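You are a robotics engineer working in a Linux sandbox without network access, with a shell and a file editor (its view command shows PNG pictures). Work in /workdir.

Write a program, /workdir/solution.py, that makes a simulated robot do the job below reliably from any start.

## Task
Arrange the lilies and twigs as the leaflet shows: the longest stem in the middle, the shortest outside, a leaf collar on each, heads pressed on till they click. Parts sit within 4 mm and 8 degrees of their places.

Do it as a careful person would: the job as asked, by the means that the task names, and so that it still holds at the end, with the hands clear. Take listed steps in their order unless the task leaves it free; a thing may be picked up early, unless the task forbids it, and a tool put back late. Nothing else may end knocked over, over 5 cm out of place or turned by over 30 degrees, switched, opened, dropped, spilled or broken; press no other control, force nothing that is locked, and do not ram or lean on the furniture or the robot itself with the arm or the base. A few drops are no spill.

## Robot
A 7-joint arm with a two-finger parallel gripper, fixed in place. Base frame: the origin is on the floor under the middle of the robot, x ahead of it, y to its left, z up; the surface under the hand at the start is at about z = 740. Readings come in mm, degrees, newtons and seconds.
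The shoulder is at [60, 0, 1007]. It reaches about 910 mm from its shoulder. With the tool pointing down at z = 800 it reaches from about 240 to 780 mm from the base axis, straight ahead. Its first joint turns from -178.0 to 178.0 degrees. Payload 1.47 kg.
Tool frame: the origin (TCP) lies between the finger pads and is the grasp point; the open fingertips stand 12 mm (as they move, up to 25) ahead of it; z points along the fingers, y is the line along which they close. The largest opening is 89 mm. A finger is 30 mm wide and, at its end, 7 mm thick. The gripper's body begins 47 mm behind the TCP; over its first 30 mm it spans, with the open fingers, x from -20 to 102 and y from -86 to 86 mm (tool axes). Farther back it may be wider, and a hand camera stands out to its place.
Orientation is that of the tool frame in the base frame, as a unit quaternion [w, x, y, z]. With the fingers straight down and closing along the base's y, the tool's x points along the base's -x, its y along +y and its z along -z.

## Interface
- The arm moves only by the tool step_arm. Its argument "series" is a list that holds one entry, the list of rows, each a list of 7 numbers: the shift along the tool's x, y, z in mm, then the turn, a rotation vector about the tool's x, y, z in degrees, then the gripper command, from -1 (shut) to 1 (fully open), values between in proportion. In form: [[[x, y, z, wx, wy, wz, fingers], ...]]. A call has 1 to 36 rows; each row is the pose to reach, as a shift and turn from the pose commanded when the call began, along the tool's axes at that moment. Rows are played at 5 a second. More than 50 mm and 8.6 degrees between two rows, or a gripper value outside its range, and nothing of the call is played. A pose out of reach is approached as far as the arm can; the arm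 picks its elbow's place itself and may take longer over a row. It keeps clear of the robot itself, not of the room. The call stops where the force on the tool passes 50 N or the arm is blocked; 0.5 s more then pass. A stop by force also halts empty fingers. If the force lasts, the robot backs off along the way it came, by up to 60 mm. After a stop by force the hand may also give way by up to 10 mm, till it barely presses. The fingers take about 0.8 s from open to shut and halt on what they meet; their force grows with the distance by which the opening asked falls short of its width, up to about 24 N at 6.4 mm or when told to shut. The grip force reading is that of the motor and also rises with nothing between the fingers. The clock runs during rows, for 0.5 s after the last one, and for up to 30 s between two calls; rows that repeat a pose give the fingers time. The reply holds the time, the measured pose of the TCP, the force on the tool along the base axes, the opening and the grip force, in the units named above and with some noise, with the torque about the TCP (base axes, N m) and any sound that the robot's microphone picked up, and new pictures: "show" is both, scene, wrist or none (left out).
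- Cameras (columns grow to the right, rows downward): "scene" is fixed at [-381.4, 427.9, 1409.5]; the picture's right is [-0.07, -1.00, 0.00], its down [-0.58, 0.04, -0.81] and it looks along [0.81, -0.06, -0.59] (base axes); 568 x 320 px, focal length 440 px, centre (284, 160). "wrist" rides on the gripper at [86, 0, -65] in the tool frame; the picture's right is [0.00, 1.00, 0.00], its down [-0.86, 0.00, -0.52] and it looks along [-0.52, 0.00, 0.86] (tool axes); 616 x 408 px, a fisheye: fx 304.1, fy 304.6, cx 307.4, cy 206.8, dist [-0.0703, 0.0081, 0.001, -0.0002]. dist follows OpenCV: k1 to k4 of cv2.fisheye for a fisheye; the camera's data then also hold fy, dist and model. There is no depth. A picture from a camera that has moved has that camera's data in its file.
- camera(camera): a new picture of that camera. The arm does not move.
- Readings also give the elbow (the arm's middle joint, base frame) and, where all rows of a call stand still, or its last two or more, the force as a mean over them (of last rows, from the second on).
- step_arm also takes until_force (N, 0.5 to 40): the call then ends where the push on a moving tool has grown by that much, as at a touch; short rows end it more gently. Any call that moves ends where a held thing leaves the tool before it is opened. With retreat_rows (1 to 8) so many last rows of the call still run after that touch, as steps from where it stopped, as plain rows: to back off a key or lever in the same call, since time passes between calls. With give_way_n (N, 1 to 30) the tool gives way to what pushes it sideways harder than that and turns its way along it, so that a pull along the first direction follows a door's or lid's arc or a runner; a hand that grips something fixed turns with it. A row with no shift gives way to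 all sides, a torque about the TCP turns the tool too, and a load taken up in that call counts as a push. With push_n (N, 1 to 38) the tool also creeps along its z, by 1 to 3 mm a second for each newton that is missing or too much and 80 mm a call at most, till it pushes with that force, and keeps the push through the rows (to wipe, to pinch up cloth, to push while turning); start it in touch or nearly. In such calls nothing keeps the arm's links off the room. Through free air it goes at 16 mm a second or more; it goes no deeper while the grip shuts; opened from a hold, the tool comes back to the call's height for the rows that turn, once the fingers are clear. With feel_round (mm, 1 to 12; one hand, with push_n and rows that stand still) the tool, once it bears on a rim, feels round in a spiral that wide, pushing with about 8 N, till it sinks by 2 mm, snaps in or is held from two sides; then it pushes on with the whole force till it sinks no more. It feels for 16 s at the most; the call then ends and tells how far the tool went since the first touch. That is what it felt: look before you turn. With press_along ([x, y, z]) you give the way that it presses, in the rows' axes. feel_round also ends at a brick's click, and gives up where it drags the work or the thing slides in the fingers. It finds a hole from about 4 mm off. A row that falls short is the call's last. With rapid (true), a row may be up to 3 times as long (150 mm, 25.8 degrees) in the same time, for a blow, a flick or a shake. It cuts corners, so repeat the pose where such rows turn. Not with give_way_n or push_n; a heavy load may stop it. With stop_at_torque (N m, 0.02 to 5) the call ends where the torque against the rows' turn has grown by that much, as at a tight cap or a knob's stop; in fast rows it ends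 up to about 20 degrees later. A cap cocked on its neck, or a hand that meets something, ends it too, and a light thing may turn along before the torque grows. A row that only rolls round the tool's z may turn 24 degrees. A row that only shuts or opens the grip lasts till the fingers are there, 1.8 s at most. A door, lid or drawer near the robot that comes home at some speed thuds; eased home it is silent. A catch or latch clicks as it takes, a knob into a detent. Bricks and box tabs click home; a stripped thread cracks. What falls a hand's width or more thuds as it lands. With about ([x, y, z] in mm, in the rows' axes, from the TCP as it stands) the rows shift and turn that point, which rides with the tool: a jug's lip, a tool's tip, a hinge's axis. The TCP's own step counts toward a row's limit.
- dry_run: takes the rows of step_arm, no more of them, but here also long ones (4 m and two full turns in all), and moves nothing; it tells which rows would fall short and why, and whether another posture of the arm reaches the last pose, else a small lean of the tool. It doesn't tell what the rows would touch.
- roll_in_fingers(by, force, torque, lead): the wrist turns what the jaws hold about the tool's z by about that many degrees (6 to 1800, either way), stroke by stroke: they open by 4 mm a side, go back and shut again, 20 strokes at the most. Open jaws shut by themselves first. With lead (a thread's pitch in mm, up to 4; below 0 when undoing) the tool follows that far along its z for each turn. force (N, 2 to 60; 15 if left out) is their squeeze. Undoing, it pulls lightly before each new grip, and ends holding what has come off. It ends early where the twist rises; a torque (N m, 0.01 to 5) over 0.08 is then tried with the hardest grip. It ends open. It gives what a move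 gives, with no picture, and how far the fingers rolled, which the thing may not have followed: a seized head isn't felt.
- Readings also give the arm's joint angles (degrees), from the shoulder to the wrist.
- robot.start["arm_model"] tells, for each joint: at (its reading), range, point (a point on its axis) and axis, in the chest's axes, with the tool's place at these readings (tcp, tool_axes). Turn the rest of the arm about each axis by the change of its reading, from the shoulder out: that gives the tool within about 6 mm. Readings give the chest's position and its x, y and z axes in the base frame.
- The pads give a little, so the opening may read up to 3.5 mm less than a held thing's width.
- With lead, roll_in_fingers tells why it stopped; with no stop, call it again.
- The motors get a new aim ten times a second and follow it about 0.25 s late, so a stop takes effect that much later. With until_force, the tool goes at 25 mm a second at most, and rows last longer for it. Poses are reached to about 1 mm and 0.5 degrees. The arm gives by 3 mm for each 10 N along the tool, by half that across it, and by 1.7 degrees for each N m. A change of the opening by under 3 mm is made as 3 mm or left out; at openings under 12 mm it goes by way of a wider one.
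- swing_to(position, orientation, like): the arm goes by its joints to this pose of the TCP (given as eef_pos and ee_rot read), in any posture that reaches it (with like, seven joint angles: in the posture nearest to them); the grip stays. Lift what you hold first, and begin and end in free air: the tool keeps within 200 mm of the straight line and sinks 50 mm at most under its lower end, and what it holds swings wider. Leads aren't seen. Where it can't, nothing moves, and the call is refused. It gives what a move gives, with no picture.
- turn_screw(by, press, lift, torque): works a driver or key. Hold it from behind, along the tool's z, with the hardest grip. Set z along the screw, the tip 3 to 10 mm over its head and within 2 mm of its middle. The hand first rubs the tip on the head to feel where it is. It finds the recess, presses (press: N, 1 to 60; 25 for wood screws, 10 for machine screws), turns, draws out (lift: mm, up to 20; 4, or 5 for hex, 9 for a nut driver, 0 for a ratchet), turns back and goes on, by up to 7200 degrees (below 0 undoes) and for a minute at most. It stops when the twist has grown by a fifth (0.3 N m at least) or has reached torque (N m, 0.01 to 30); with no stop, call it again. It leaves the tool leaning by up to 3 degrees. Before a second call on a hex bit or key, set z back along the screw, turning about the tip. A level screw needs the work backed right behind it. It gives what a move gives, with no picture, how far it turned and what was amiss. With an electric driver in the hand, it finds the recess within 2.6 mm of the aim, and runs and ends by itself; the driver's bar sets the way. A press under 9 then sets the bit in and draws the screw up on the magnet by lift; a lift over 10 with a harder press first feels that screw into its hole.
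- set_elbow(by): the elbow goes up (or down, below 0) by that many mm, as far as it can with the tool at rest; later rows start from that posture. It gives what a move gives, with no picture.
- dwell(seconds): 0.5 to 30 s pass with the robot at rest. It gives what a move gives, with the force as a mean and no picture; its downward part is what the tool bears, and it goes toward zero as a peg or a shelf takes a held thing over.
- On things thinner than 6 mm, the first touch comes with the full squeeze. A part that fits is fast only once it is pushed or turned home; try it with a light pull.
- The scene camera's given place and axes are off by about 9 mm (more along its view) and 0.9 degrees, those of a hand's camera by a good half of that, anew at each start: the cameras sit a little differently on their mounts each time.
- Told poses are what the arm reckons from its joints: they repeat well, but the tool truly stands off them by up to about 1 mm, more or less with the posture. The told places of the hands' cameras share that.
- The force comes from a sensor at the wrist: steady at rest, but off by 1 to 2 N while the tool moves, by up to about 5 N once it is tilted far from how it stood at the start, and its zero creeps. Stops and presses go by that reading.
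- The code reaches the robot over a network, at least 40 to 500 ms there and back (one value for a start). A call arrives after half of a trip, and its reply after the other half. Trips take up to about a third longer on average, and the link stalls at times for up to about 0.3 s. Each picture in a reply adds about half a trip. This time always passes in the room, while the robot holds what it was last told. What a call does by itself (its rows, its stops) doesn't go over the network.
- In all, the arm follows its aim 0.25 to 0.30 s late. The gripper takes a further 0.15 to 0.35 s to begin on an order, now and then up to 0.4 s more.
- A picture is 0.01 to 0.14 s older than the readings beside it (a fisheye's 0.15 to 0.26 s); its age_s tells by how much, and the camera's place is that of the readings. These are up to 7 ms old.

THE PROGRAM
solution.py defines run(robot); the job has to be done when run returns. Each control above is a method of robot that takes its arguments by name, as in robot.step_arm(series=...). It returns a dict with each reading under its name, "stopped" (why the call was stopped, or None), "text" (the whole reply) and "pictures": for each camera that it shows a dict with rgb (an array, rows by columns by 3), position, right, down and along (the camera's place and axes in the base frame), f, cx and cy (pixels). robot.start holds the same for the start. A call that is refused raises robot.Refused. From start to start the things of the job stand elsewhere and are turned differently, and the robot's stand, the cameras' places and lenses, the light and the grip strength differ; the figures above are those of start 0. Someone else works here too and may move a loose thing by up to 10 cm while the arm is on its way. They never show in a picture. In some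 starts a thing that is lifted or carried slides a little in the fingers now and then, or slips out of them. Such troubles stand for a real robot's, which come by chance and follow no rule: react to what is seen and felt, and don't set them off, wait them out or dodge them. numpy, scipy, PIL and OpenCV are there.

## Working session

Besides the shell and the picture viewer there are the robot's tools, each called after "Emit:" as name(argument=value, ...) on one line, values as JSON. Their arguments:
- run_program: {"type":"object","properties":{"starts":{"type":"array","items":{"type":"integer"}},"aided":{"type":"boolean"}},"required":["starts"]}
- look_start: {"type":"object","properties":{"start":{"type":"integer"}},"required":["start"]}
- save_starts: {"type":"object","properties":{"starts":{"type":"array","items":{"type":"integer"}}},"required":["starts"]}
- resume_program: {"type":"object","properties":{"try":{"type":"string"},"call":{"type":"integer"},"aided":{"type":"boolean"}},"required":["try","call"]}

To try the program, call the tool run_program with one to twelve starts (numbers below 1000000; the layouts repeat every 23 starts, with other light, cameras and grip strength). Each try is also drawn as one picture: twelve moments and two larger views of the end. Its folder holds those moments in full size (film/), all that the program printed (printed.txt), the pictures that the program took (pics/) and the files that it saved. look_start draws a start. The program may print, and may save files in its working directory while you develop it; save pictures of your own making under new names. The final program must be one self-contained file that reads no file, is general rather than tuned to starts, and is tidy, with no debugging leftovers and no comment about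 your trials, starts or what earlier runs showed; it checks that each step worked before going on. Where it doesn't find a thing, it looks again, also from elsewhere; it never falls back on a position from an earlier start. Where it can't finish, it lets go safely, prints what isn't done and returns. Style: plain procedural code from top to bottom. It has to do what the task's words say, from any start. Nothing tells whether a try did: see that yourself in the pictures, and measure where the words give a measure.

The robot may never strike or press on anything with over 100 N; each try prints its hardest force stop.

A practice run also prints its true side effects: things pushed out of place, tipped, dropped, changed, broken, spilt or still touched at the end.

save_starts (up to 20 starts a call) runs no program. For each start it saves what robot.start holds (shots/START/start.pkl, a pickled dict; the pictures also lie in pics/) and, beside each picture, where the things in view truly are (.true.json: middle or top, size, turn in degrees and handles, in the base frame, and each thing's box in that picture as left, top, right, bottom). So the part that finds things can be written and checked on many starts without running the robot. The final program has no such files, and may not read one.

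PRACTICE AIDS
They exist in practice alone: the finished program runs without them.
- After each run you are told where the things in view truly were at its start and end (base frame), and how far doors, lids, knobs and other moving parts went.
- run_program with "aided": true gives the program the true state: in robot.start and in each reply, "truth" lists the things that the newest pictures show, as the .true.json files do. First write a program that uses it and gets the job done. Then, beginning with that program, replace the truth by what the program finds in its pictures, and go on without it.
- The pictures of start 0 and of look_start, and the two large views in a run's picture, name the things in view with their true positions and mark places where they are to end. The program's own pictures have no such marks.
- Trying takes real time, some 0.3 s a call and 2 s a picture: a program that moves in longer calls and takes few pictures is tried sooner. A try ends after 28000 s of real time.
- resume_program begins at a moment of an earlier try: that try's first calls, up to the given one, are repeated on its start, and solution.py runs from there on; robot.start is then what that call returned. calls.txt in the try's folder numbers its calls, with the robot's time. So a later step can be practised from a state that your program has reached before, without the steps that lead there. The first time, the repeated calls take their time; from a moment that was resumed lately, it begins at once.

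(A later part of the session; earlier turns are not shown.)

```bash
cd /workdir && ls runs | tail -8 && grep -n -e TROUBLE -e "^tries" runs/036_start182/log.txt | head -60; cat runs/036_start182/printed.txt | tail -20
```

```text
035_start154
035_start155
036_start161
036_start162
036_start164
036_start169
036_start174
036_start182
320:TROUBLE the arm did not get where it was sent 
324:TROUBLE the stand has been moved 
328:TROUBLE the board has been moved 
331:TROUBLE the stand has been moved 
368:TROUBLE the white head has been moved 
433:TROUBLE the yellow head slipped out of the fingers 
451:TROUBLE no yellow head is to be seen 
454:TROUBLE no yellow head is to be seen 
457:TROUBLE no yellow head is to be seen 
461:TROUBLE no yellow head is to be seen 
464:TROUBLE no yellow head is to be seen 
467:TROUBLE no yellow head is to be seen 
470:TROUBLE no yellow head is to be seen 
473:TROUBLE no yellow head is to be seen 
477:TROUBLE no yellow head is to be seen 
480:TROUBLE no yellow head is to be seen 
483:TROUBLE no yellow head is to be seen 
487:TROUBLE no yellow head is to be seen 
490:TROUBLE no yellow head is to be seen 
493:TROUBLE no yellow head is to be seen 
496:TROUBLE no yellow head is to be seen 
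500:TROUBLE no yellow head is to be seen 
503:TROUBLE no yellow head is to be seen 
506:TROUBLE no yellow head is to be seen 
509:TROUBLE no yellow head is to be seen 
513:TROUBLE no yellow head is to be seen 
516:TROUBLE no yellow head is to be seen 
519:TROUBLE no yellow head is to be seen 
523:TROUBLE no yellow head is to be seen 
526:TROUBLE no yellow head is to be seen 
Giving up: no yellow head is to be seen.
Not done: the yellow head at socket 4.
Not done: the white head at socket 3.
```

```bash
cd /workdir && wc -l src/*.py && cat src/p7*.py
```

```text
   290 src/p1.py
   290 src/p2.py
   223 src/p3.py
   378 src/p4.py
   480 src/p5.py
   389 src/p6.py
   652 src/p7.py
  2702 total


# ---------------------------------------------------------------- taking a part

# How unsure a part's seat in the fingers is, when it is snug and when it has slid.
IN_HAND_SPREADS = {"twig": ((0.8, 0.5, 0.7, 1.5, 0.5, 5), (1, 0.7, 3, 2, 0.7, 8)),
                   "stem": ((0.7, 0.3, 0.7, 0.4, 0.7, 0), (2, 0.4, 5, 0.7, 3, 0)),
                   "collar": ((0.8, 0.3, 0.5, 0.7, 1.2, 2), (4, 0.5, 3, 4, 10, 8)),
                   "head": ((1, 0.5, 1, 1.5, 2, 0.7), (4, 0.7, 4, 3, 10, 2))}


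def see_part(part, views, spread):
    """Measures a loose part afresh; one that fits badly may have been turned over or aside."""
    others = all_but(part)
    clear = unconfused(views, part)
    if match(shape_at(part.kind, part.pose), part.pose, clear)[1] < 0.5:
        clear = views
    pose, score = refit(part.kind, part.pose, clear, spread, 2 * spread)
    log_fit('part', part.kind, part.pose, pose, score, clear)  #D
    if score < max(GOOD_MATCH[part.kind] + 0.15, SURE_MATCH[part.kind]) and part.step is None:
        known, S.parts = S.parts, others[:]
        find_parts(views, middle_of(part), 50)
        for found in S.parts[len(others):]:
            near = norm(middle_of(found) - middle_of(part)) < 45
            if found.kind == part.kind and near and found.score > score + 0.08:
                pose, score = found.pose, found.score
                log_fit('anew', part.kind, part.pose, pose, score, clear)  #D
        S.parts = known
    latest, seen = match(shape_at(part.kind, pose), pose, clear[-1:])
    if score < FAIR_MATCH or seen > 0.25 and latest < POOR_MATCH:
        lose(part)
        raise Trouble(f"the {NAMES[part.kind]} is not where it was")
    part.pose = pose


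def approach(part, grasp, places):
    """Brings the open fingers near the part, looking at it on the way; gives the grasp to use."""
    if not 15 < S.order < 35:
        ready_fingers(25)
    views, from_sides = [], []
    if part.kind in RODS and part.pose[2, 2] < 0.7:
        from_sides = look_around(middle_of(part), 280, (-50, 50), tilt=35)
    for attempt in range(4):
        travel(grasp.tool @ shift(z=-70), grasp.joints, grasp.tool)
        if views:
            set_fingers(grasp.opening)
            views = views[:2] + [look(grasp.tool @ shift(z=-42))]
            see_part(part, from_sides + views, 1)
        else:
            views = look_twice(grasp.tool @ shift(z=-70))
            check_fixtures(views)
            review(views, middle_of(part))
            if part not in S.parts:
                raise Trouble(f"the {NAMES[part.kind]} has been moved")
            see_part(part, from_sides + views, 3)
        before, grasp = grasp, plan_grasp(part, places, grasp)
        if grasp is None:
            raise Trouble(f"the {NAMES[part.kind]} cannot be taken as it lies")
        distance, angle = apart(before.tool, grasp.tool)
        if len(views) == 3 and distance < 8 and angle < 12 and grasp.width == before.width:
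            return grasp
        if angle > 60 and attempt < 2:
            views = []
    travel(grasp.tool @ shift(z=-70), grasp.joints, grasp.tool)
    set_fingers(grasp.opening)
    return grasp


def grip(part, grasp, places):
    """Closes the fingers on a part, with a grasp that lets it be put at one of the places."""
    part.failures += 1
    grasp = approach(part, grasp, places)
    part.tried.append(grasp.style)
    check_arm_room(grasp.tool)
    go(grasp.tool @ shift(z=-36))
    feel_toward(grasp.tool, 5)
    if apart(tool_pose(), grasp.tool)[0] > 4:
        raise Trouble(f"the fingers met something on their way to the {NAMES[part.kind]}")
    set_fingers(0)
    log('gap', S.gap, grasp.width, vec6(inv(grasp.tool) @ tool_pose()))  #D
    under = over = min(2.5 + 0.08 * grasp.width, 4)
    if places.direct and part.kind not in RODS:
        under, over = (2.2, over) if part.kind in HEADS else (under, 1.3)
    if not -under < S.gap - grasp.width < over:
        set_fingers(grasp.opening)
        raise Trouble(f"the fingers did not close on the {NAMES[part.kind]} as planned")
    S.parts.remove(part)
    short = (inv(tool_pose()) @ grasp.tool)[:3, 3] * [1, 0, 1]
    S.load = Record(kind=part.kind, part=part, grasp=grasp, in_hand=pose_of(short) @ grasp.in_hand,
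                    direct=places.direct, failures=0, hover=None)


def take(part, grasp, places):
    """Grips a part and lifts it clear."""
    grip(part, grasp, places)
    way = part.pose[:3, 2] if part.pose[2, 2] > 0.9 else UP
    height = 75 if over_fixture("stand", part.pose[None, :3, 3])[0] else 55
    if not feel_toward(pose_of(height * way) @ tool_pose(), 8, 5):
        raise Trouble(f"the {NAMES[part.kind]} caught on something")


def seen_from_hand(views):
    """The views in the tool's frame, with what may hide a rod in the fingers marked as unknown."""
    views = without(views, S.parts) if S.load.kind in RODS else views
    return [changed(view, told=S.camera) for view in views]


def see_load(views):
    """Measures how the part sits in the fingers; a rod that is seen end on cannot be measured.

    A head or a collar is told from its background by what the views have in common."""
    shape, before, pivot = SHAPES[S.load.kind], S.load.in_hand, S.load.grasp.pivot
    still = seen_from_hand(views)
    if S.load.kind not in RODS:
        still = [Record(lens=views[0].lens, told=S.camera, maps=np.min([v.maps for v in views], 0),
                        known=np.min([v.known for v in views], 0))]
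    elif unit((inv(before @ pivot) @ S.camera)[:3, 3])[2] > cos(15):
        return
    snug, slid = IN_HAND_SPREADS[SORTS[S.load.kind]]
    poses = [fit(shape, before, still, snug, pivot=pivot, trust=0.004),
             fit(shape, fit(shape, before, still, slid, band=3, pivot=pivot, trust=0.004), still,
                 snug, pivot=pivot, trust=0.002)]
    scores = [match(shape, pose, still)[0] for pose in poses]
    S.load.in_hand = poses[int(scores[1] > scores[0] + 0.05)]
    log_fit('load', S.load.kind, before, S.load.in_hand, scores, views)  #D


def see_foot(views):
    """Measures how a twig that is held near its top has turned in the fingers, by its foot.

    That lies where its even shade, followed down the shaft, first changes in most of the views."""
    before, pivot = S.load.in_hand, S.load.grasp.pivot
    if S.load.kind != "twig" or pivot[2, 3] < 120:
        return
    views = seen_from_hand(views)
    eye = eye_of(views[0])
    side = np.sign((inv(before @ pivot) @ eye)[0, 3])
    trials = before @ pivot @ turn(y=side * np.linspace(3, -5.5, 69)) @ inv(pivot)
    edge = apply(pivot, vectors(2.5 * side, [-1, 0, 1], -pivot[2, 3]))
    pixels = to_pixels(views[0].lens, apply(inv(eye) @ trials, edge))
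    shades = np.array([(pixel_values(np.float32(view.lens["rgb"]), *pixels)
                        * pixel_values(view.known, *pixels)[..., None]).mean(1) for view in views])
    steps = norm(shades[:, 6:] - shades[:, :-6], axis=-1)
    steps = np.nansum(steps, 0) / np.maximum(np.isfinite(steps).sum(0), 2)
    peaks = find_peaks(steps, height=max(8, 0.22 * steps.max()))[0]
    if len(peaks):
        S.load.in_hand = trials[peaks[0] + 3]
    log_fit('foot', 'twig', before, S.load.in_hand, (steps[peaks[0]] if len(peaks) else 0, *(S.load.in_hand - before)[:3, 3]), views)  #D


# ---------------------------------------------------------------- checking what is in place

def parts_in(socket):
    return [part for part in S.parts if part.step is not None and STEPS[part.step][1] == socket]


def see_stand(views):
    """Measures the stand afresh by its sockets, if enough of them show well.

    It is sought near its known place first, and farther off if it does not show there."""
    shape, before, needed = SHAPES["sockets"], S.fixtures["stand"], 0.115
    if match(shape, before, views)[1] * len(views) < 0.8:
        return
    scores = []  #D
    for spread in (0, 5, 14):
        pose = before
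        if spread > 5:
            pose = fit(SHAPES["stand"], pose, views, (spread, spread, 0, 0, 0, 4), 10)
        if spread:
            pose = fit(shape, pose, views, (5, 5, 0, 0, 0, 1.5), 8, band=3)
        pose = fit(shape, pose, views, (1.2, 1.2, 0, 0, 0, 0.3), 10, trust=0.003)
        score, seen = match(shape, pose, views)
        scores.append(score)  #D
        if score > needed + 0.003 * spread and seen * len(views) > 0.8:
            S.fixtures["stand"], needed = pose, score + 0.01
        if spread and needed > 0.16:
            break
    log_fit('stand', 'stand', before, S.fixtures["stand"], (*scores, seen * len(views)), views)  #D


def see_socket(socket, views):
    """Shifts the stand so that it fits best at this empty socket."""
    shape, before = SHAPES["socket"], S.fixtures["stand"] @ SOCKETS[socket]
    pose = fit(shape, before, views, (2.5, 2.5, 0, 0, 0, 0), 6, band=2.2)
    pose = fit(shape, pose, views, (0.8, 0.8, 0, 0, 0, 0), 8)
    score, seen = match(shape, pose, views)
    if score > 0.2 and seen > 0.3:
        S.fixtures["stand"] = shift(*(pose - before)[:2, 3]) @ S.fixtures["stand"]
    log('  socket', socket, (pose - before)[:3, 3], '%.2f %.2f' % (score, seen))  #D


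def see_placed(part, views):
    """Measures a part that is in place, which may lean a little in its socket.

    A rod takes along what it carries. Gives how well the part shows, and whether enough of it
    is in view to judge by."""
    kind, socket, _ = STEPS[part.step]
    stand, before, views = S.fixtures["stand"], place_of(part), unconfused(views, part)
    shape, hole = shape_at(kind, before), stand @ SOCKETS[socket]
    pivot = shift(z=SOCKET_DEPTH / 2 - (inv(place_of(stem_in(socket))) @ before)[2, 3])
    spread = (0.7, 0.7, 1, 1.8, 1.8, 0) if kind in RODS else (1, 1, 2, 1.2, 1.2, 5)
    pose = fit(shape, before, views, spread, pivot=pivot, trust=0.003)
    lean = angle_between(pose[:3, 2], hole[:3, 2])
    if kind in RODS and lean > 4.5:
        pose = between(hole @ turn(z=bearing((inv(hole) @ pose)[:3, 0])), pose, [3 / lean])[0]
        pose = fit(shape, pose, views, (0.7, 0.7, 1, 0.8, 0.8, 0), pivot=pivot, trust=0.003)
    if kind == "collar" and match(shape, pose, views)[0] < GOOD_MATCH[kind]:
        spin, height = combinations(np.arange(0, 180, 10), np.arange(0, 40, 8))
        other = max(nominal_pose(part.step) @ shift(z=height) @ turn(z=spin),
                    key=lambda trial: np.prod(match(shape, trial, views)))
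        other = fit(shape, other, views, spread, pivot=pivot, trust=0.003)
        pose = other if match(shape, other, views)[0] > GOOD_MATCH[kind] else pose
    score, seen = match(shape, pose, views)
    in_view = seen * len(views) > 0.3
    if kind in RODS:
        pose = pose @ shift(z=-(inv(hole) @ pose)[2, 3])
    if score > FAIR_MATCH and in_view and angle_between(pose[:3, 2], hole[:3, 2]) < 7:
        carry(parts_in(socket) if kind in RODS else [part], inv(stand) @ pose @ inv(part.pose))
    log_fit('placed%d' % socket, kind, before, pose, (score, seen, *(misfit(part) if kind not in RODS else ())), views)  #D
    return score, in_view


def misfit(part):
    """How much too high a collar or a head sits, and how far it is turned off its direction."""
    error = inv(nominal_pose(part.step)) @ place_of(part)
    period = 180 if part.kind == "collar" else 60
    return error[2, 3], (bearing(error[:3, 0]) + period / 2) % period - period / 2


def is_askew(part):
    """Whether a collar in place needs turning; more is let pass once the head is on above it."""
    if part.kind != "collar" or part.step is None:
        return False
    height, twist = misfit(part)
    return height > 3.5 or abs(twist) > (6.5 if len(parts_in(STEPS[part.step][1])) > 2 else 4.5)


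def confirm(part, views):
    """Makes sure that a part is in its place, in doubt by looks from the sides; else it is lost."""
    score, in_view = see_placed(part, views)
    if score > FAIR_MATCH and in_view and not is_askew(part):
        return
    score, in_view = see_placed(part, look_around(middle_of(part), 230, (-45, 45), tilt=45))
    if score < 0.26 and in_view:
        for gone in parts_in(STEPS[part.step][1]) if part.kind in RODS else [part]:
            lose(gone)
        raise Trouble(f"a {NAMES[part.kind]} is not in its place")


def inspect():
    """Looks over the arrangement; a stem that carries something shows by that."""
    views = look_around(point_of(S.fixtures["stand"], z=120), 330, (-40, 40), tilt=35)
    check_fixtures(views)
    if S.alarmed:
        see_stand(views)
    for part in [part for part in S.parts if part.step is not None]:
        if part.kind not in STEM_LENGTH or len(parts_in(STEPS[part.step][1])) == 1:
            confirm(part, views)
    S.alarmed = False


# ---------------------------------------------------------------- putting a part in place

# How far to aim toward the hand and across at first: thin things look nearer than they are.
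FIRST_OFFSETS = {"twig": (-0.4, 0), "stem": (-0.6, 0), "collar": (-0.2, 0), "head": (-0.9, 0)}


def see_place(step, views, close=False):
    """Measures the socket or the stem that is to take the part in the fingers."""
    (kind, socket, _), views = STEPS[step], without_load(views)
    see_stand(views)
    if kind not in RODS:
        score, in_view = see_placed(stem_in(socket), views)
        if score < 0.26 and in_view:
            confirm(stem_in(socket), [])
            raise Trouble("the stem was hard to see")
    elif close:
        see_socket(socket, views)


def plan_for_load(places):
    plan = plan_put(S.load, S.load.grasp, S.load.in_hand, places)
    if plan is None:
        S.load.failures += 2
        raise Trouble(f"the {NAMES[S.load.kind]} cannot be put down as it is held")
    S.load.hover = plan.hover
    return plan


def tool_over(plan, height=0.0):
    """The tool's pose that holds the part this far over its place."""
    return pose_of(height * plan.way) @ plan.pose @ inv(S.load.in_hand)


def height_over(plan):
    return (tool_pose()[:3, 3] - tool_over(plan)[:3, 3]) @ plan.way


def line_up(step):
    """Brings the part just over its place, looking at both on the way; gives the plan."""
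    plan = plan_for_load(places_for(step))
    for _ in range(3):
        travel(plan.hover, plan.joints, tool_over(plan))
        views = look_twice(plan.hover)
        check_fixtures(views)
        see_load(views)
        see_place(step, views)
        before, plan = plan, plan_for_load(places_for(step))
        if apart(before.hover, plan.hover)[1] < 20:
            break
    travel(plan.hover, plan.joints, tool_over(plan))
    check_arm_room(tool_over(plan))
    relative = inv(nominal_pose(step)) @ plan.pose
    for _ in range(3):
        near = tool_over(plan, plan.entry + 15)
        views = views[:2] + look_twice(near, 20)
        see_load(views[2:])
        see_foot(views)
        see_place(step, views, close=True)
        plan.pose = nominal_pose(step) @ relative
        if apart(near, tool_over(plan, plan.entry + 15))[0] < 7:
            break
    return plan


def engage(plan):
    """Lowers the part until it has gone in, trying a little aside whenever it meets the rim.

    The trials begin about where the last parts of its sort went in."""
    kind, aim, usual = S.load.kind, plan.pose, S.offsets[SORTS[S.load.kind]]
    across = unit(np.cross(plan.way, tool_pose()[:3, 1]))
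    sideways = np.array([across, np.cross(plan.way, across)])
    inside = 8 if kind == "collar" else plan.entry - min(12, 0.45 * plan.entry)
    lattice = np.transpose(combinations(range(-2, 3), range(-2, 3))) @ [[1.6, 0], [0.8, 1.39]]
    lattice = sorted(lattice, key=lambda offset: norm(offset * [1, 1.3] + [0.1, 0]))
    for offset in lattice[:7 if kind in RODS and not S.load.failures else 13]:
        plan.pose = pose_of((usual + offset) @ sideways) @ aim
        go(tool_over(plan, plan.entry + 7))
        free = feel_toward(tool_over(plan, -6 if kind in HEADS else -2), 4.5, 2)
        log('engage', usual + offset, free, 'height %.1f of %.1f' % (height_over(plan), plan.entry), S.reading['force'])  #D
        beside = kind in HEADS and free and not S.clicked and height_over(plan) < -4
        if height_over(plan) < inside and not beside:
            S.offsets[SORTS[kind]] = usual + 0.4 * offset
            return
        go(tool_over(plan, max(plan.entry, height_over(plan)) + 7), until_force=30)
        if beside:
            break
    raise Trouble(f"the {NAMES[kind]} does not go in")


def press_home(plan):
    """Presses a head on, harder and harder until it clicks or slides in the fingers; eases off."""
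    aim = tool_pose()
    for depth in () if S.clicked else (10, 4, 4, 4, 4):
        push, height = pose_of(-depth * plan.way), height_over(plan)
        free = feel_toward(push @ tool_pose(), 25, 0.5)
        aim = push @ aim if free else tool_pose()
        log('press', free, S.clicked, 'height %.1f' % height_over(plan), S.reading['force'])  #D
        if S.clicked or height_over(plan) < min(-3, height - 0.8 * depth):
            break
    play(inv(aim) @ tool_pose(), 5)
    if not S.clicked:
        go(tool_over(plan, plan.entry + 25), until_force=30)
        raise Trouble("the head did not click")


def stand_upright(socket):
    """Brings the lily whose head is in the fingers onto the axis of its upright socket."""
    stem = stem_in(socket)
    pivot = point_of(S.fixtures["stand"] @ SOCKETS[socket], z=SOCKET_DEPTH / 2)
    axis = unit(point_of(tool_pose() @ S.load.in_hand, z=HEAD_HEIGHT) - pivot)
    raising = pose_of(pivot) @ turn(*np.degrees(np.cross(axis, UP))) @ pose_of(-pivot)
    log('upright', np.degrees(np.cross(axis, UP)))  #D
    feel_toward(raising @ tool_pose(), 5, 1.5)
    carry(parts_in(socket), SOCKETS[socket] @ turn(z=bearing(stem.pose[:3, 0])) @ inv(stem.pose))


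def draw_away(end):
    """Draws the empty hand toward this pose, as far as the arm reaches with ease."""
    way = between(tool_pose(), end, np.linspace(0.5, 1, 6))
    feel_toward(way[np.nonzero(reach_left(way) > 6)[0].max(initial=0)], 6, 5)


def enter(part, pose, step):
    """Notes where a part has been left: loose at this pose, or in the place of this step."""
    if step is not None:
        spin = bearing((inv(nominal_pose(step)) @ pose)[:3, 0])
        pose = inv(S.fixtures["stand"]) @ nominal_pose(step) @ turn(z=spin)
    part.pose, part.step, part.failures = pose, step, 0
    S.parts.append(part)


def let_go(plan, step=None):
    """Opens the fingers and draws the hand away; gives the part."""
    load, S.load, S.setbacks = S.load, None, []
    enter(load.part, tool_pose() @ load.in_hand, step)
    set_fingers(load.grasp.opening)
    here = tool_pose()
    draw_away(here @ shift(z=-65) if plan.along_tool else pose_of(65 * plan.way) @ here)
    return load.part


def check_placed(part):
    views = look_twice(tool_pose())
    see_stand(views)
    if part.kind == "collar":
        see_placed(stem_in(STEPS[part.step][1]), views)
    confirm(part, views)


def put(step):
    """Puts the part in the fingers in its place and checks it there."""
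    kind, socket, _ = STEPS[step]
    plan, load = line_up(step), S.load
    S.clicked = False
    try:
        engage(plan)
        if kind in HEADS:
            press_home(plan)
            if SOCKETS[socket][2, 2] > cos(1):
                stand_upright(socket)
    except Trouble:
        if S.load:
            raise
        S.load = load    # it has slipped, and may well have dropped into its place
    part = let_go(plan, step)
    check_placed(part)
    if kind in HEADS and not S.clicked:
        part.pose, part.step = place_of(part), None


def straighten(collar):
    """Turns a collar to its direction by pushing a leaf, which also lets it slide down."""
    def next_nudge():
        height, twist = misfit(collar)
        plan = plan_nudge(collar, 10 if height > 3.5 and abs(twist) < 4.5 else -twist)
        if plan is None:
            raise Trouble("a leaf collar sits askew and cannot be reached")
        travel(plan.hover, plan.joints, plan.push[0])
        return plan

    collar.failures += 1
    ready_fingers(0)
    views = look_twice(next_nudge().hover)
    check_fixtures(views)
    see_stand(views)
    see_placed(collar, views)
    if not is_askew(collar) and abs(misfit(collar)[1]) < 4.5:
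        return
    plan = next_nudge()
    if not feel_toward(plan.push[0], 4):
        raise Trouble("the fingers met something on their way to a leaf")
    send(inv(tool_pose()) @ plan.push[1:], until_force=4)
    collar.pose = collar.pose @ turn(z=plan.angle)
    go(plan.off, 10)
    draw_away(plan.off @ shift(z=-55))
    check_placed(collar)


# ---------------------------------------------------------------- making parts easier to take

def set_aside():
    """Puts the part in the fingers back in the rack, or down on a free spot of the table."""
    plan = plan_for_load(spare_places(S.load.part))
    for _ in range(2):
        travel(plan.hover, plan.joints, tool_over(plan))
        views = look_twice(plan.hover, 20)
        see_load(views)
        see_foot(views)
        before, plan = plan, plan_for_load(spare_places(S.load.part))
        if apart(before.hover, plan.hover)[0] < 60:
            break
    travel(plan.hover, plan.joints, tool_over(plan))
    check_arm_room(tool_over(plan))
    if plan.entry:
        engage(plan)
    else:
        go(tool_over(plan, 10))
        feel_toward(tool_over(plan, -14), 4, 2)
    let_go(plan)


def move_aside(part):
    """Lays a part where it is easy to take; tells whether there was a way to do so."""
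    step, in_place = part.step, part.pose
    part.pose, part.step = place_of(part), None
    try:
        places = spare_places(part)
        grasp = plan_grasp(part, places)
        if grasp is None:
            return False
        take(part, grasp, places)
    finally:
        if step is not None and part in S.parts:
            part.pose, part.step = in_place, step
    set_aside()
    return True


def free_up(parts):
    """Lays one of these parts better, if need be after moving away what hems it in."""
    for part in parts:
        if move_aside(part):
            return
    for part in parts:
        see_part(part, look_around(middle_of(part), 280, (-40, 40), tilt=35), 3)

        def distance(other):
            return norm((middle_of(other) - middle_of(part))[:2]) - 40 * (other.kind in RODS)
        near = [other for other in S.parts if other is not part and distance(other) < 100
                and (other.step is None or other.kind == "twig")]
        for other in sorted(near, key=distance):
            if move_aside(other) and move_aside(part):
                return
    lose(parts[0])
    raise Trouble(f"no {NAMES[parts[0].kind]} can be taken as it lies")


def in_the_way(part):
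    """Whether a loose part lies on the stand, or will be hard to take once the rods are there."""
    if part.step is not None or part.failures > 2:
        return False
    if over_fixture("stand", hull_points(part.kind, part.pose)).any():
        return True
    near = over_fixture("stand", middle_of(part)[None], 140)[0]
    if not near or next_step() > 0 or part.kind in RODS or part.tried:
        return False
    known = S.parts
    S.parts = known + rods_in_place()
    cost = min((grasp.cost for grasp in feasible_grasps(part, direct=True)), default=np.inf)
    S.parts = known
    return cost > 90


# ---------------------------------------------------------------- the job

def fetch(step):
    """Takes a part for this step, or else makes one easier to take."""
    kind, places = STEPS[step][0], places_for(step)
    if not loose_parts(kind):
        search_table(kind)
    options = [(plan_grasp(part, places), part) for part in loose_parts(kind) if part.failures < 3]
    options = [(grasp.total + 60 * part.failures, grasp, part) for grasp, part in options if grasp]
    if not options:
        return free_up(sorted(loose_parts(kind), key=lambda part: part.failures))
    _, grasp, part = min(options, key=lambda option: option[0])
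    if kind not in HEADS or grasp.put.exact or part.tried or not move_aside(part):
        take(part, grasp, places)


def next_step():
    return min(set(range(len(STEPS) + 1)) - {part.step for part in S.parts})


def askew_collars():
    return [part for part in S.parts if is_askew(part)]


def advance(step):
    """Does the next thing that the job calls for; tells whether all is done."""
    if S.alarmed:
        inspect()
    if S.load and not (S.load.direct and S.load.failures < 3 and step < len(STEPS)
                       and S.load.kind == STEPS[step][0]):
        return set_aside()
    if not S.load:
        search_last_seen()
        for collar in askew_collars():
            if collar.failures < 5:
                return straighten(collar)
        for part in filter(in_the_way, S.parts[:]):
            if move_aside(part):
                return False
        if step == len(STEPS):
            inspect()
            return all(collar.failures >= 5 for collar in askew_collars())
        fetch(step)
    if S.load:
        put(step)
    return False


def work():
    """Goes through the leaflet's steps, beginning a step again whenever it does not work out."""
    tries, setback = np.zeros(len(STEPS) + 1, int), None
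    while tries[step := next_step()] < 25:
        tries[step] += 1
        try:
            log_step(step)  #D
            if setback:
                setback = None
                back_away()
            if advance(step):
                log('tries', tries.tolist())  #D
                return
        except (Trouble, S.robot.Refused, ValueError) as trouble:
            log('TROUBLE', trouble, __import__('traceback').format_exc() if isinstance(trouble, ValueError) else '')  #D
            setback = trouble
            if S.load:
                S.load.failures += 1
                S.setbacks += [] if S.load.hover is None else [S.load.hover]
    raise Trouble(setback or "a step took too many tries")


def let_go_safely():
    """Puts down whatever is still held and takes the hand up out of the way."""
    for action in (set_aside, put_down_here):
        if S.load:
            with suppress(Trouble, S.robot.Refused):
                back_away()
                action()
    with suppress(Trouble, S.robot.Refused):
        if clearance(tool_pose()[None])[0] < 40:
            look_around(point_of(S.fixtures["stand"], z=120), 400)


def put_down_here():
    feel_toward(shift(z=S.table - tool_pose()[2, 3]) @ tool_pose(), 4, 8)
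    let_go(Record(way=UP, along_tool=True))


def report():
    placed = {part.step for part in S.parts}
    for step, (kind, socket, _) in enumerate(STEPS):
        if step not in placed:
            print(f"Not done: the {NAMES[kind]} at socket {socket + 1}.")
    for collar in askew_collars():
        print(f"Not done: the leaf collar at socket {STEPS[collar.step][1] + 1} sits askew.")
    if next_step() == len(STEPS) and not askew_collars():
        print("All twigs, stems, collars and heads are in place.")


def begin(robot):
    S.robot, S.load, S.clicked, S.alarmed = robot, None, False, False
    note(robot.start)
    S.order, S.arm = FULL_GAP, arm_model(robot.start)
    S.camera, S.mount = inv(tool_pose()) @ told_eye(robot.start["pictures"]["wrist"]), np.eye(4)
    S.table, S.fixtures, S.parts, S.last_seen, S.setbacks = 740, {}, [], [], []
    S.floor, S.outline, S.holes = S.table + 280, np.zeros((0, 2)), np.zeros((0, 4, 4))
    S.offsets = dict(FIRST_OFFSETS)


def run(robot):
    begin(robot)
    try:
        first_survey()
        work()
    except (Trouble, robot.Refused) as trouble:
        print(f"Giving up: {trouble}.")
    if "stand" in S.fixtures:
        let_go_safely()
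    report()
```

```bash
cd /workdir && sed -n 305,460p runs/036_start182/log.txt | cut -c1-200
```

```text
  fit stand stand #469 p157 d [-1.5 -1.2  0.   0.   0.  -0.1] score 0.13 0.13 0.13 1.50 
  fit placed0 short #469 p157 d [-0.5  0.   0.  -0.7 -0.9  0. ] score 0.87 0.14 
  fit load white #472 p159 d [-0.  -0.  -0.3  0.1  1.  -0.2] score 0.59 0.54 
  fit stand stand #472 p159 d [-0.9 -0.5  0.   0.   0.  -0. ] score 0.15 0.15 3.30 
  fit placed0 short #472 p159 d [ 1.2 -0.1 -0.1 -0.5 -0.8  0. ] score 0.83 0.23 
engage [-0.9  0. ] False height 11.3 of 12.5 [0.7, 0.6, 0.3]
engage [-2.5  0. ] False height 1.5 of 12.5 [0.2, 0.5, 1.6]
  call 478 None ['heard: snap']
press True True height -0.6 [-2.1, 1.6, 15.0]
  fit stand stand #483 p161 d [-0.2 -0.4  0.   0.   0.   0. ] score 0.17 0.16 2.00 
  fit placed0 white #483 p161 d [-0.3  1.1 -1.1 -0.6  0.3  1. ] score 0.38 0.72 -1.08 0.70 
=== step 15 [('white', 4, 0)] call 483 t 1356 real 1156
plan white [465.8 503.2 754.7] n 1 (array([ 61.5,  56. , -65. ,   0. ,   0. ]), '90+8', array([ 66.1,  58.6, -28.4,  51.4,  21.7,  78.2, 158.2]))
plan white [497.3 318.2 764.3] n 1 (array([ 61.5,  56. , -55. ,   0. ,   1. ]), '62+7', array([ 66.7,  61.5, -31.8,  52.5,   3. ,  99.5,  72.1]))
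untwist [ 40.7  17.8 103.4  87.2 -64.7 152.4 -59.7] [ 57.2  55.  -36.1  40.5  -2.1 112.4  57.8]
TROUBLE the arm did not get where it was sent 
=== step 15 [('white', 4, 0)] call 490 t 1372 real 1166
untwist [ 50.6  64.3 -32.8  19.3  -1.9 122.7  57.7] [ 75.  -17.2   5.  123.5 -34.   61.1  76.9]
fixture doubt stand 0.01680418726324977 0.9294117647058824
TROUBLE the stand has been moved 
=== step 15 [('white', 4, 0)] call 505 t 1408 real 1189
fixture doubt stand 0.2138519045446503 0.9058823529411765
fixture doubt board 0.13595511503133578 0.9896907216494846
TROUBLE the board has been moved 
=== step 15 [('white', 4, 0)] call 524 t 1465 real 1223
fixture doubt stand 0.19820261437319472 0.9058823529411765
TROUBLE the stand has been moved 
=== step 15 [('white', 4, 0)] call 537 t 1502 real 1245
untwist [-39.4  15.9 103.7 101.   -4.2  66.2 -34.5] [ 60.2  -3.7   3.2 110.5 -34.9  58.6  73.6]
  fit stand stand #546 p193 d [-0.5 -0.8  0.   0.   0.   0.2] score 0.12 0.13 0.13 3.95 
  fit placed5 twig #546 p193 d [-0.7 -0.3  0.  -0.   0.5 -0. ] score 0.61 0.95 
  fit placed6 twig #546 p193 d [-0.4  0.3 -0.   1.6  0.  -0. ] score 0.56 1.00 
  fit placed7 twig #546 p193 d [ 0.  -0.2  0.   1.  -0.9  0. ] score 0.62 1.00 
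  fit placed8 twig #546 p193 d [-0.   0.3  0.   0.8  0.1  0. ] score 0.66 1.00 
  fit placed0 collar #546 p193 d [ -3.6   1.    0.6   1.7   2.1 -31. ] score 0.87 0.18 0.72 -30.44 
  fit placed0 collar #553 p197 d [ 0.2 -0.3 -1.7 -0.4 -0.9 -0.7] score 0.84 0.44 -1.03 -31.16 
  fit placed4 collar #553 p197 d [-1.  -0.3  0.7 -0.5 -1.2 -2.2] score 0.88 0.32 1.50 -3.23 
  fit placed1 collar #553 p197 d [-0.2 -1.6  1.2  1.  -0.2 -4.7] score 0.90 0.35 2.00 -4.32 
  fit placed3 collar #553 p197 d [-0.1 -0.1  0.2  0.1 -0.5 -2.1] score 0.91 0.37 1.62 -2.67 
  fit placed2 collar #553 p197 d [ 2.3 -2.7 -0.2  1.5  1.4  5.7] score 0.88 0.54 1.49 6.42 
untwist [  -8.8  -14.4   57.4  137.2   75.8   47.8 -106.1] [ 61.8  -3.5   7.2 124.6 -53.7  54.7 100.9]
  fit placed2 collar #564 p201 d [-0.3 -0.4 -1.7  0.1 -0.2 -0.1] score 0.86 0.50 -0.24 6.36 
  fit placed0 white #564 p201 d [ 1.7 -1.8  3.3  0.8  0.9 -8.4] score 0.74 0.58 2.23 -7.72 
nudge plan 31.2 24 180 44 330 20 180 lag 23.9 doubt 0.7 cost 37+4
  fit stand stand #570 p203 d [-1.7 -1.8  0.   0.   0.  -0.1] score 0.14 0.14 0.14 0.96 
  fit placed0 collar #570 p203 d [ 1.1  1.6  0.6  0.8  0.7 -0.4] score 0.82 0.22 -0.48 -31.55 
nudge plan 31.5 24 180 44 330 20 180 lag 23.6 doubt 0.6 cost 37+4
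  fit stand stand #577 p205 d [-0.9 -0.1  0.   0.   0.   0. ] score 0.15 0.14 1.09 
  fit placed0 short #577 p205 d [-0.3 -0.7  0.   0.2 -0.4  0. ] score 0.89 0.08 
  fit placed0 collar #577 p205 d [ 0.1 -0.7  0.6  0.   0.1 -0.5] score 0.84 0.24 0.06 -0.51 
=== step 15 [('white', 4, 0)] call 577 t 1628 real 1327
nudge plan -6.4 24 180 44 90 5 45 lag -18.7 doubt 1.1 cost 30+1
  fit stand stand #582 p207 d [2.3 0.8 0.  0.  0.  0.2] score 0.18 0.18 2.00 
  fit placed2 collar #582 p207 d [ 1.1 -0.1  1.   0.5  0.5  0.1] score 0.89 0.60 0.75 6.44 
nudge plan -6.4 24 180 44 90 5 45 lag -18.7 doubt 1.0 cost 30+1
  fit stand stand #589 p209 d [-0.3  0.2  0.   0.   0.   0. ] score 0.18 0.18 2.00 
  fit placed2 long #589 p209 d [-0.9 -0.7 -0.  -2.   1.6 -0. ] score 0.86 0.21 
  fit placed2 collar #589 p209 d [-2.8  3.3  0.1 -1.9 -1.4  0.6] score 0.90 0.51 1.03 0.54 
=== step 15 [('white', 4, 0)] call 589 t 1665 real 1354
plan white [465.8 503.2 754.7] n 0 None
plan white [553.2 290.3 764.3] n 1 (array([ 30.,  33., -90.,  -6.,   2.]), '84+22', array([23.1, 34.6,  0.8, 88. , 12.9, 65.8, 68.1]))
gone white [553.2 290.3 764.3]
  found white False [609.2 298.3 782. ] 0.74 [-0.4  0.9  0.3]
TROUBLE the white head has been moved 
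=== step 15 [('white', 4, 0)] call 595 t 1680 real 1364
plan white [465.8 503.2 754.7] n 0 None
plan white [465.8 503.2 754.7] n 0 None
plan white [615.9 281.4 768.1] n 0 None
plan white [465.8 503.2 754.7] n 0 None
plan white [615.9 281.4 768.1] n 1 (array([ 61.5,  56. , -90. ,   0. ,   0. ]), '43+30', array([21.5, 36.3,  1.7, 85.5, 16.4, 60. , 76.7]))
  fit part white #599 p213 d [ 0.7 -0.5 -0.3 -0.9 -0.8  0.7] score 0.77 
plan white [615.9 281.2 767.8] n 1 (array([ 61.5,  56. , -90. ,   0. ,   0. ]), '45+30', array([20.9, 37.3,  1.7, 83.8, 17.3, 61.7, 75.5]))
  fit part white #602 p214 d [-0.4  0.1  0.2  0.2  0.3 -0.3] score 0.75 
plan white [615.9 281.4 768. ] n 1 (array([ 61.5,  56. , -90. ,   0. ,   0. ]), '43+30', array([21.1, 36.9,  1.7, 84.4, 17. , 61.1, 75.7]))
gap 56.1 56 [ 0.   0.   0.1 -0.   0.2  0.2]
  fit load white #610 p216 d [-0.7 -0.2 -0.5  0.2  1.3  0.1] score 0.48 0.51 
=== step 15 [('white', 4, 0)] call 615 t 1734 real 1395
plan white [465.8 503.2 754.7] n 0 None
plan white [465.8 503.2 754.7] n 0 None
plan white [621.1 -59.  754.6] n 2 (array([ 61.5,  56. , -45. ,   0. ,   0. ]), '25+9', array([ -14.3,   15.5,   -4.1,  125. ,   48.4,   35.8, -101.8]))
  fit part white #619 p218 d [-2.3  0.6 -0.3 -0.1  0.3 -2.2] score 0.83 
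plan white [621.4 -57.9 756.5] n 1 (array([ 61.5,  56. , -45. ,   0. ,   0. ]), '29+9', array([-16.6,  16.3,  -2.5, 123.3,  46.6,  38.3, -99.5]))
  fit part white #622 p219 d [ 0.5 -0.2 -0.2 -0.2 -0.2 -0.1] score 0.82 
plan white [621.5 -58.  756.1] n 1 (array([ 61.5,  56. , -45. ,   0. ,   0. ]), '25+9', array([-14.5,  16.5,  -4.8, 123. ,  46.8,  38.8, -99.3]))
gap 56.1 56 [-0.2  0.2  0.1  0.4 -0.1  0.1]
  fit load white #631 p221 d [ 0.2 -0.1  0.6 -0.7  0.   0.2] score 0.46 0.49 
  fit stand stand #631 p221 d [-0.  0.  0.  0.  0.  0.] score 0.11 0.12 0.12 1.78 
  fit placed4 short #631 p221 d [-0.1 -0.4  0.   0.3  0.9  0. ] score 0.90 0.15 
  fit load white #634 p223 d [ 0.4 -0.3  0.4  0.3 -0.5 -0.1] score 0.50 0.52 
  fit stand stand #634 p223 d [ 1.2  0.6  0.   0.   0.  -0.2] score 0.12 0.12 0.12 3.77 
  fit placed4 short #634 p223 d [ 0.   0.1 -0.   0.6  0.1  0. ] score 0.79 0.25 
engage [-1.5  0. ] False height 14.3 of 12.5 [0.5, -0.4, 0.7]
engage [-3.1  0. ] False height 14.1 of 12.5 [0.4, 0.0, 1.1]
engage [0.1 0. ] False height 3.5 of 12.5 [0.3, -0.4, 0.9]
  call 643 None ['heard: snap']
press True True height 1.7 [1.2, -2.3, 13.3]
  fit stand stand #648 p225 d [ 0.5 -1.   0.   0.   0.   0.2] score 0.13 0.13 0.13 2.00 
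  fit placed4 white #648 p225 d [ 1.5 -1.3 -0.4  0.6  0.9  6.9] score 0.37 0.73 -0.44 7.10 
=== step 16 [('yellow', 1, 0)] call 648 t 1811 real 1455
plan white [465.8 503.2 754.7] n 0 None
plan yellow [644.7 217.3 765.8] n 2 (array([ 61.5,  56. , -45. ,   0. ,   0. ]), '23+10', array([   2.9,   50.6,    2.5,   64.4,   26. ,   78.9, -119.3]))
plan yellow [730.4 172.6 763.6] n 0 None
  fit part yellow #653 p227 d [-3.9 -1.  -5.4 -0.3 -0.1 -1.7] score 0.77 
plan yellow [639.7 221.5 767.4] n 1 (array([ 61.5,  56. , -45. ,   0. ,   0. ]), '31+10', array([   3.7,   51.1,    2.3,   63. ,   25.3,   80.5, -117.3]))
  fit part yellow #656 p228 d [-0.3  0.2  0.1  0.2  0.1 -0.1] score 0.79 
plan yellow [639.7 221.4 767.6] n 1 (array([ 61.5,  56. , -45. ,   0. ,   0. ]), '23+10', array([   3.6,   51.2,    2.3,   62.8,   25.4,   80.7, -117.2]))
gap 56.1 56 [ 0.3 -0.2 -0.  -0.   0.1 -0. ]
  fit load yellow #667 p230 d [-0.8 -0.5 -0.6 -0.4  0.7 -0.1] score 0.78 0.82 
  fit placed1 medium #667 p230 d [ 1.   0.3  0.  -1.7 -1.1 -0. ] score 0.93 0.17 
  fit load yellow #670 p232 d [-0.9  0.  -0.7  0.2  0.7 -0.6] score 0.81 0.77 
  fit stand stand #670 p232 d [-1.2  0.4  0.   0.   0.   0.1] score 0.19 0.17 1.05 
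  fit placed1 medium #670 p232 d [-0.   0.3  0.   0.7 -0.   0. ] score 0.75 0.40 
engage [-0.9  0. ] False height 2.1 of 12.5 [0.6, 0.3, 1.2]
press True False height 0.9 [-0.6, 1.2, 13.3]
  call 674 None ['heard: snap']
press True True height -0.6 [-0.6, 1.9, 17.2]
  fit stand stand #679 p234 d [ 0.8 -0.1  0.   0.   0.   0. ] score 0.19 0.19 0.89 
  fit placed1 yellow #679 p234 d [ 0.3 -1.   1.4  0.4  0.5 -0.9] score 0.73 0.76 1.43 -0.68 
=== step 17 [('yellow', 3, 0)] call 679 t 1892 real 1516
plan white [465.8 503.2 754.7] n 0 None
plan yellow [730.4 172.6 763.6] n 0 None
plan yellow [730.4 172.6 763.6] n 14 (array([ 30.,  33., -90.,   0.,   2.]), '70+19', array([  17.8,   37.5,   -1.5,   87.8,   -7.7,   42. , -115.3]))
  fit part yellow #686 p236 d [ 1.   3.   7.5  8.3 -0.8 -2.5] score 0.75 
plan yellow [734.7 166.8 764.4] n 5 (array([ 30.,  33., -90.,   0.,   1.]), '84+19', array([  18.2,   39.9,   -1.8,   83.2,   -9.4,   46.3, -105.7]))
  fit part yellow #689 p237 d [-0.  -0.  -0.1  0.2 -0.2 -0.6] score 0.75 
plan yellow [734.5 166.8 764.5] n 1 (array([ 30.,  33., -90.,   0.,   1.]), '68+19', array([  18.3,   40.3,   -1.8,   82.3,   -9.7,   47.3, -105.2]))
gap 35.7 33 [ 0.1  0.8 -0.7  0.3 -0.   0.1]
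  call 696 stopped in row 2: the held thing left the tool; the commanded pose is now the measured one []
TROUBLE the yellow head slipped out of the fingers 
=== step 17 [('yellow', 3, 0)] call 696 t 1944 real 1548
  call 697 None ['heard: thud']
  fit stand stand #703 p242 d [-0.8  0.5  0.   0.   0.   0.1] score 0.14 0.14 0.14 3.69 
  fit placed5 twig #703 p242 d [ 0.1  0.5  0.  -0.2 -0.4  0. ] score 0.61 0.98 
  fit placed6 twig #703 p242 d [-0.3 -0.5 -0.   0.3  0.4 -0. ] score 0.57 1.00 
  fit placed7 twig #703 p242 d [-0.1 -0.4  0.   0.1  0.1  0. ] score 0.62 1.00 
  fit placed8 twig #703 p242 d [-0.3  0.4  0.  -1.1  0.1  0. ] score 0.66 1.00 
  fit placed0 collar #703 p242 d [-0.3  1.2  1.4 -1.  -1.2 -0.3] score 0.89 0.14 1.50 -0.89 
  fit placed4 collar #703 p242 d [-0.7  0.1 -0.3 -0.7 -0.4  2.6] score 0.88 0.38 1.16 -0.59 
  fit placed1 collar #703 p242 d [ 0.   1.9 -0.3 -1.1 -0.3 -0.3] score 0.90 0.28 1.71 -4.51 
  fit placed3 collar #703 p242 d [-0.1  0.9 -0.6 -0.4 -0.  -0.4] score 0.90 0.36 0.99 -3.04 
  fit placed2 collar #703 p242 d [-0.1  0.4 -0.  -0.4 -0.1 -0.5] score 0.91 0.44 1.01 0.03 
  fit placed0 white #703 p242 d [-1.1  0.5  0.3 -0.6 -0.9 -0.1] score 0.76 0.56 2.56 -7.77 
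  fit placed4 white #703 p242 d [-0.7  1.6  2.  -0.7 -0.3 -5.4] score 0.77 0.62 1.54 1.72 
  fit placed1 yellow #703 p242 d [ 1.1 -0.  -2.9  0.   0.5  1. ] score 0.71 0.28 -1.48 0.29 
plan white [465.8 503.2 754.7] n 0 None
untwist [  0.1 -47.8  11.1 131.7   9.6  88.   -7.8] [ 55.3 -43.2   0.5 130.6  -1.   84.6   9.5]
TROUBLE no yellow head is to be seen 
=== step 17 [('yellow', 3, 0)] call 730 t 2038 real 1618
plan white [465.8 503.2 754.7] n 0 None
TROUBLE no yellow head is to be seen 
=== step 17 [('yellow', 3, 0)] call 748 t 2081 real 1647
plan white [465.8 503.2 754.7] n 0 None
TROUBLE no yellow head is to be seen 
=== step 17 [('yellow', 3, 0)] call 765 t 2122 real 1677
plan white [465.8 503.2 754.7] n 0 None
untwist [ 23.  -46.7  16.4 130.5  12.8  86.8  -6.7] [ 83.3 -38.2   0.5 127.9  -1.3  82.5  11.6]
```

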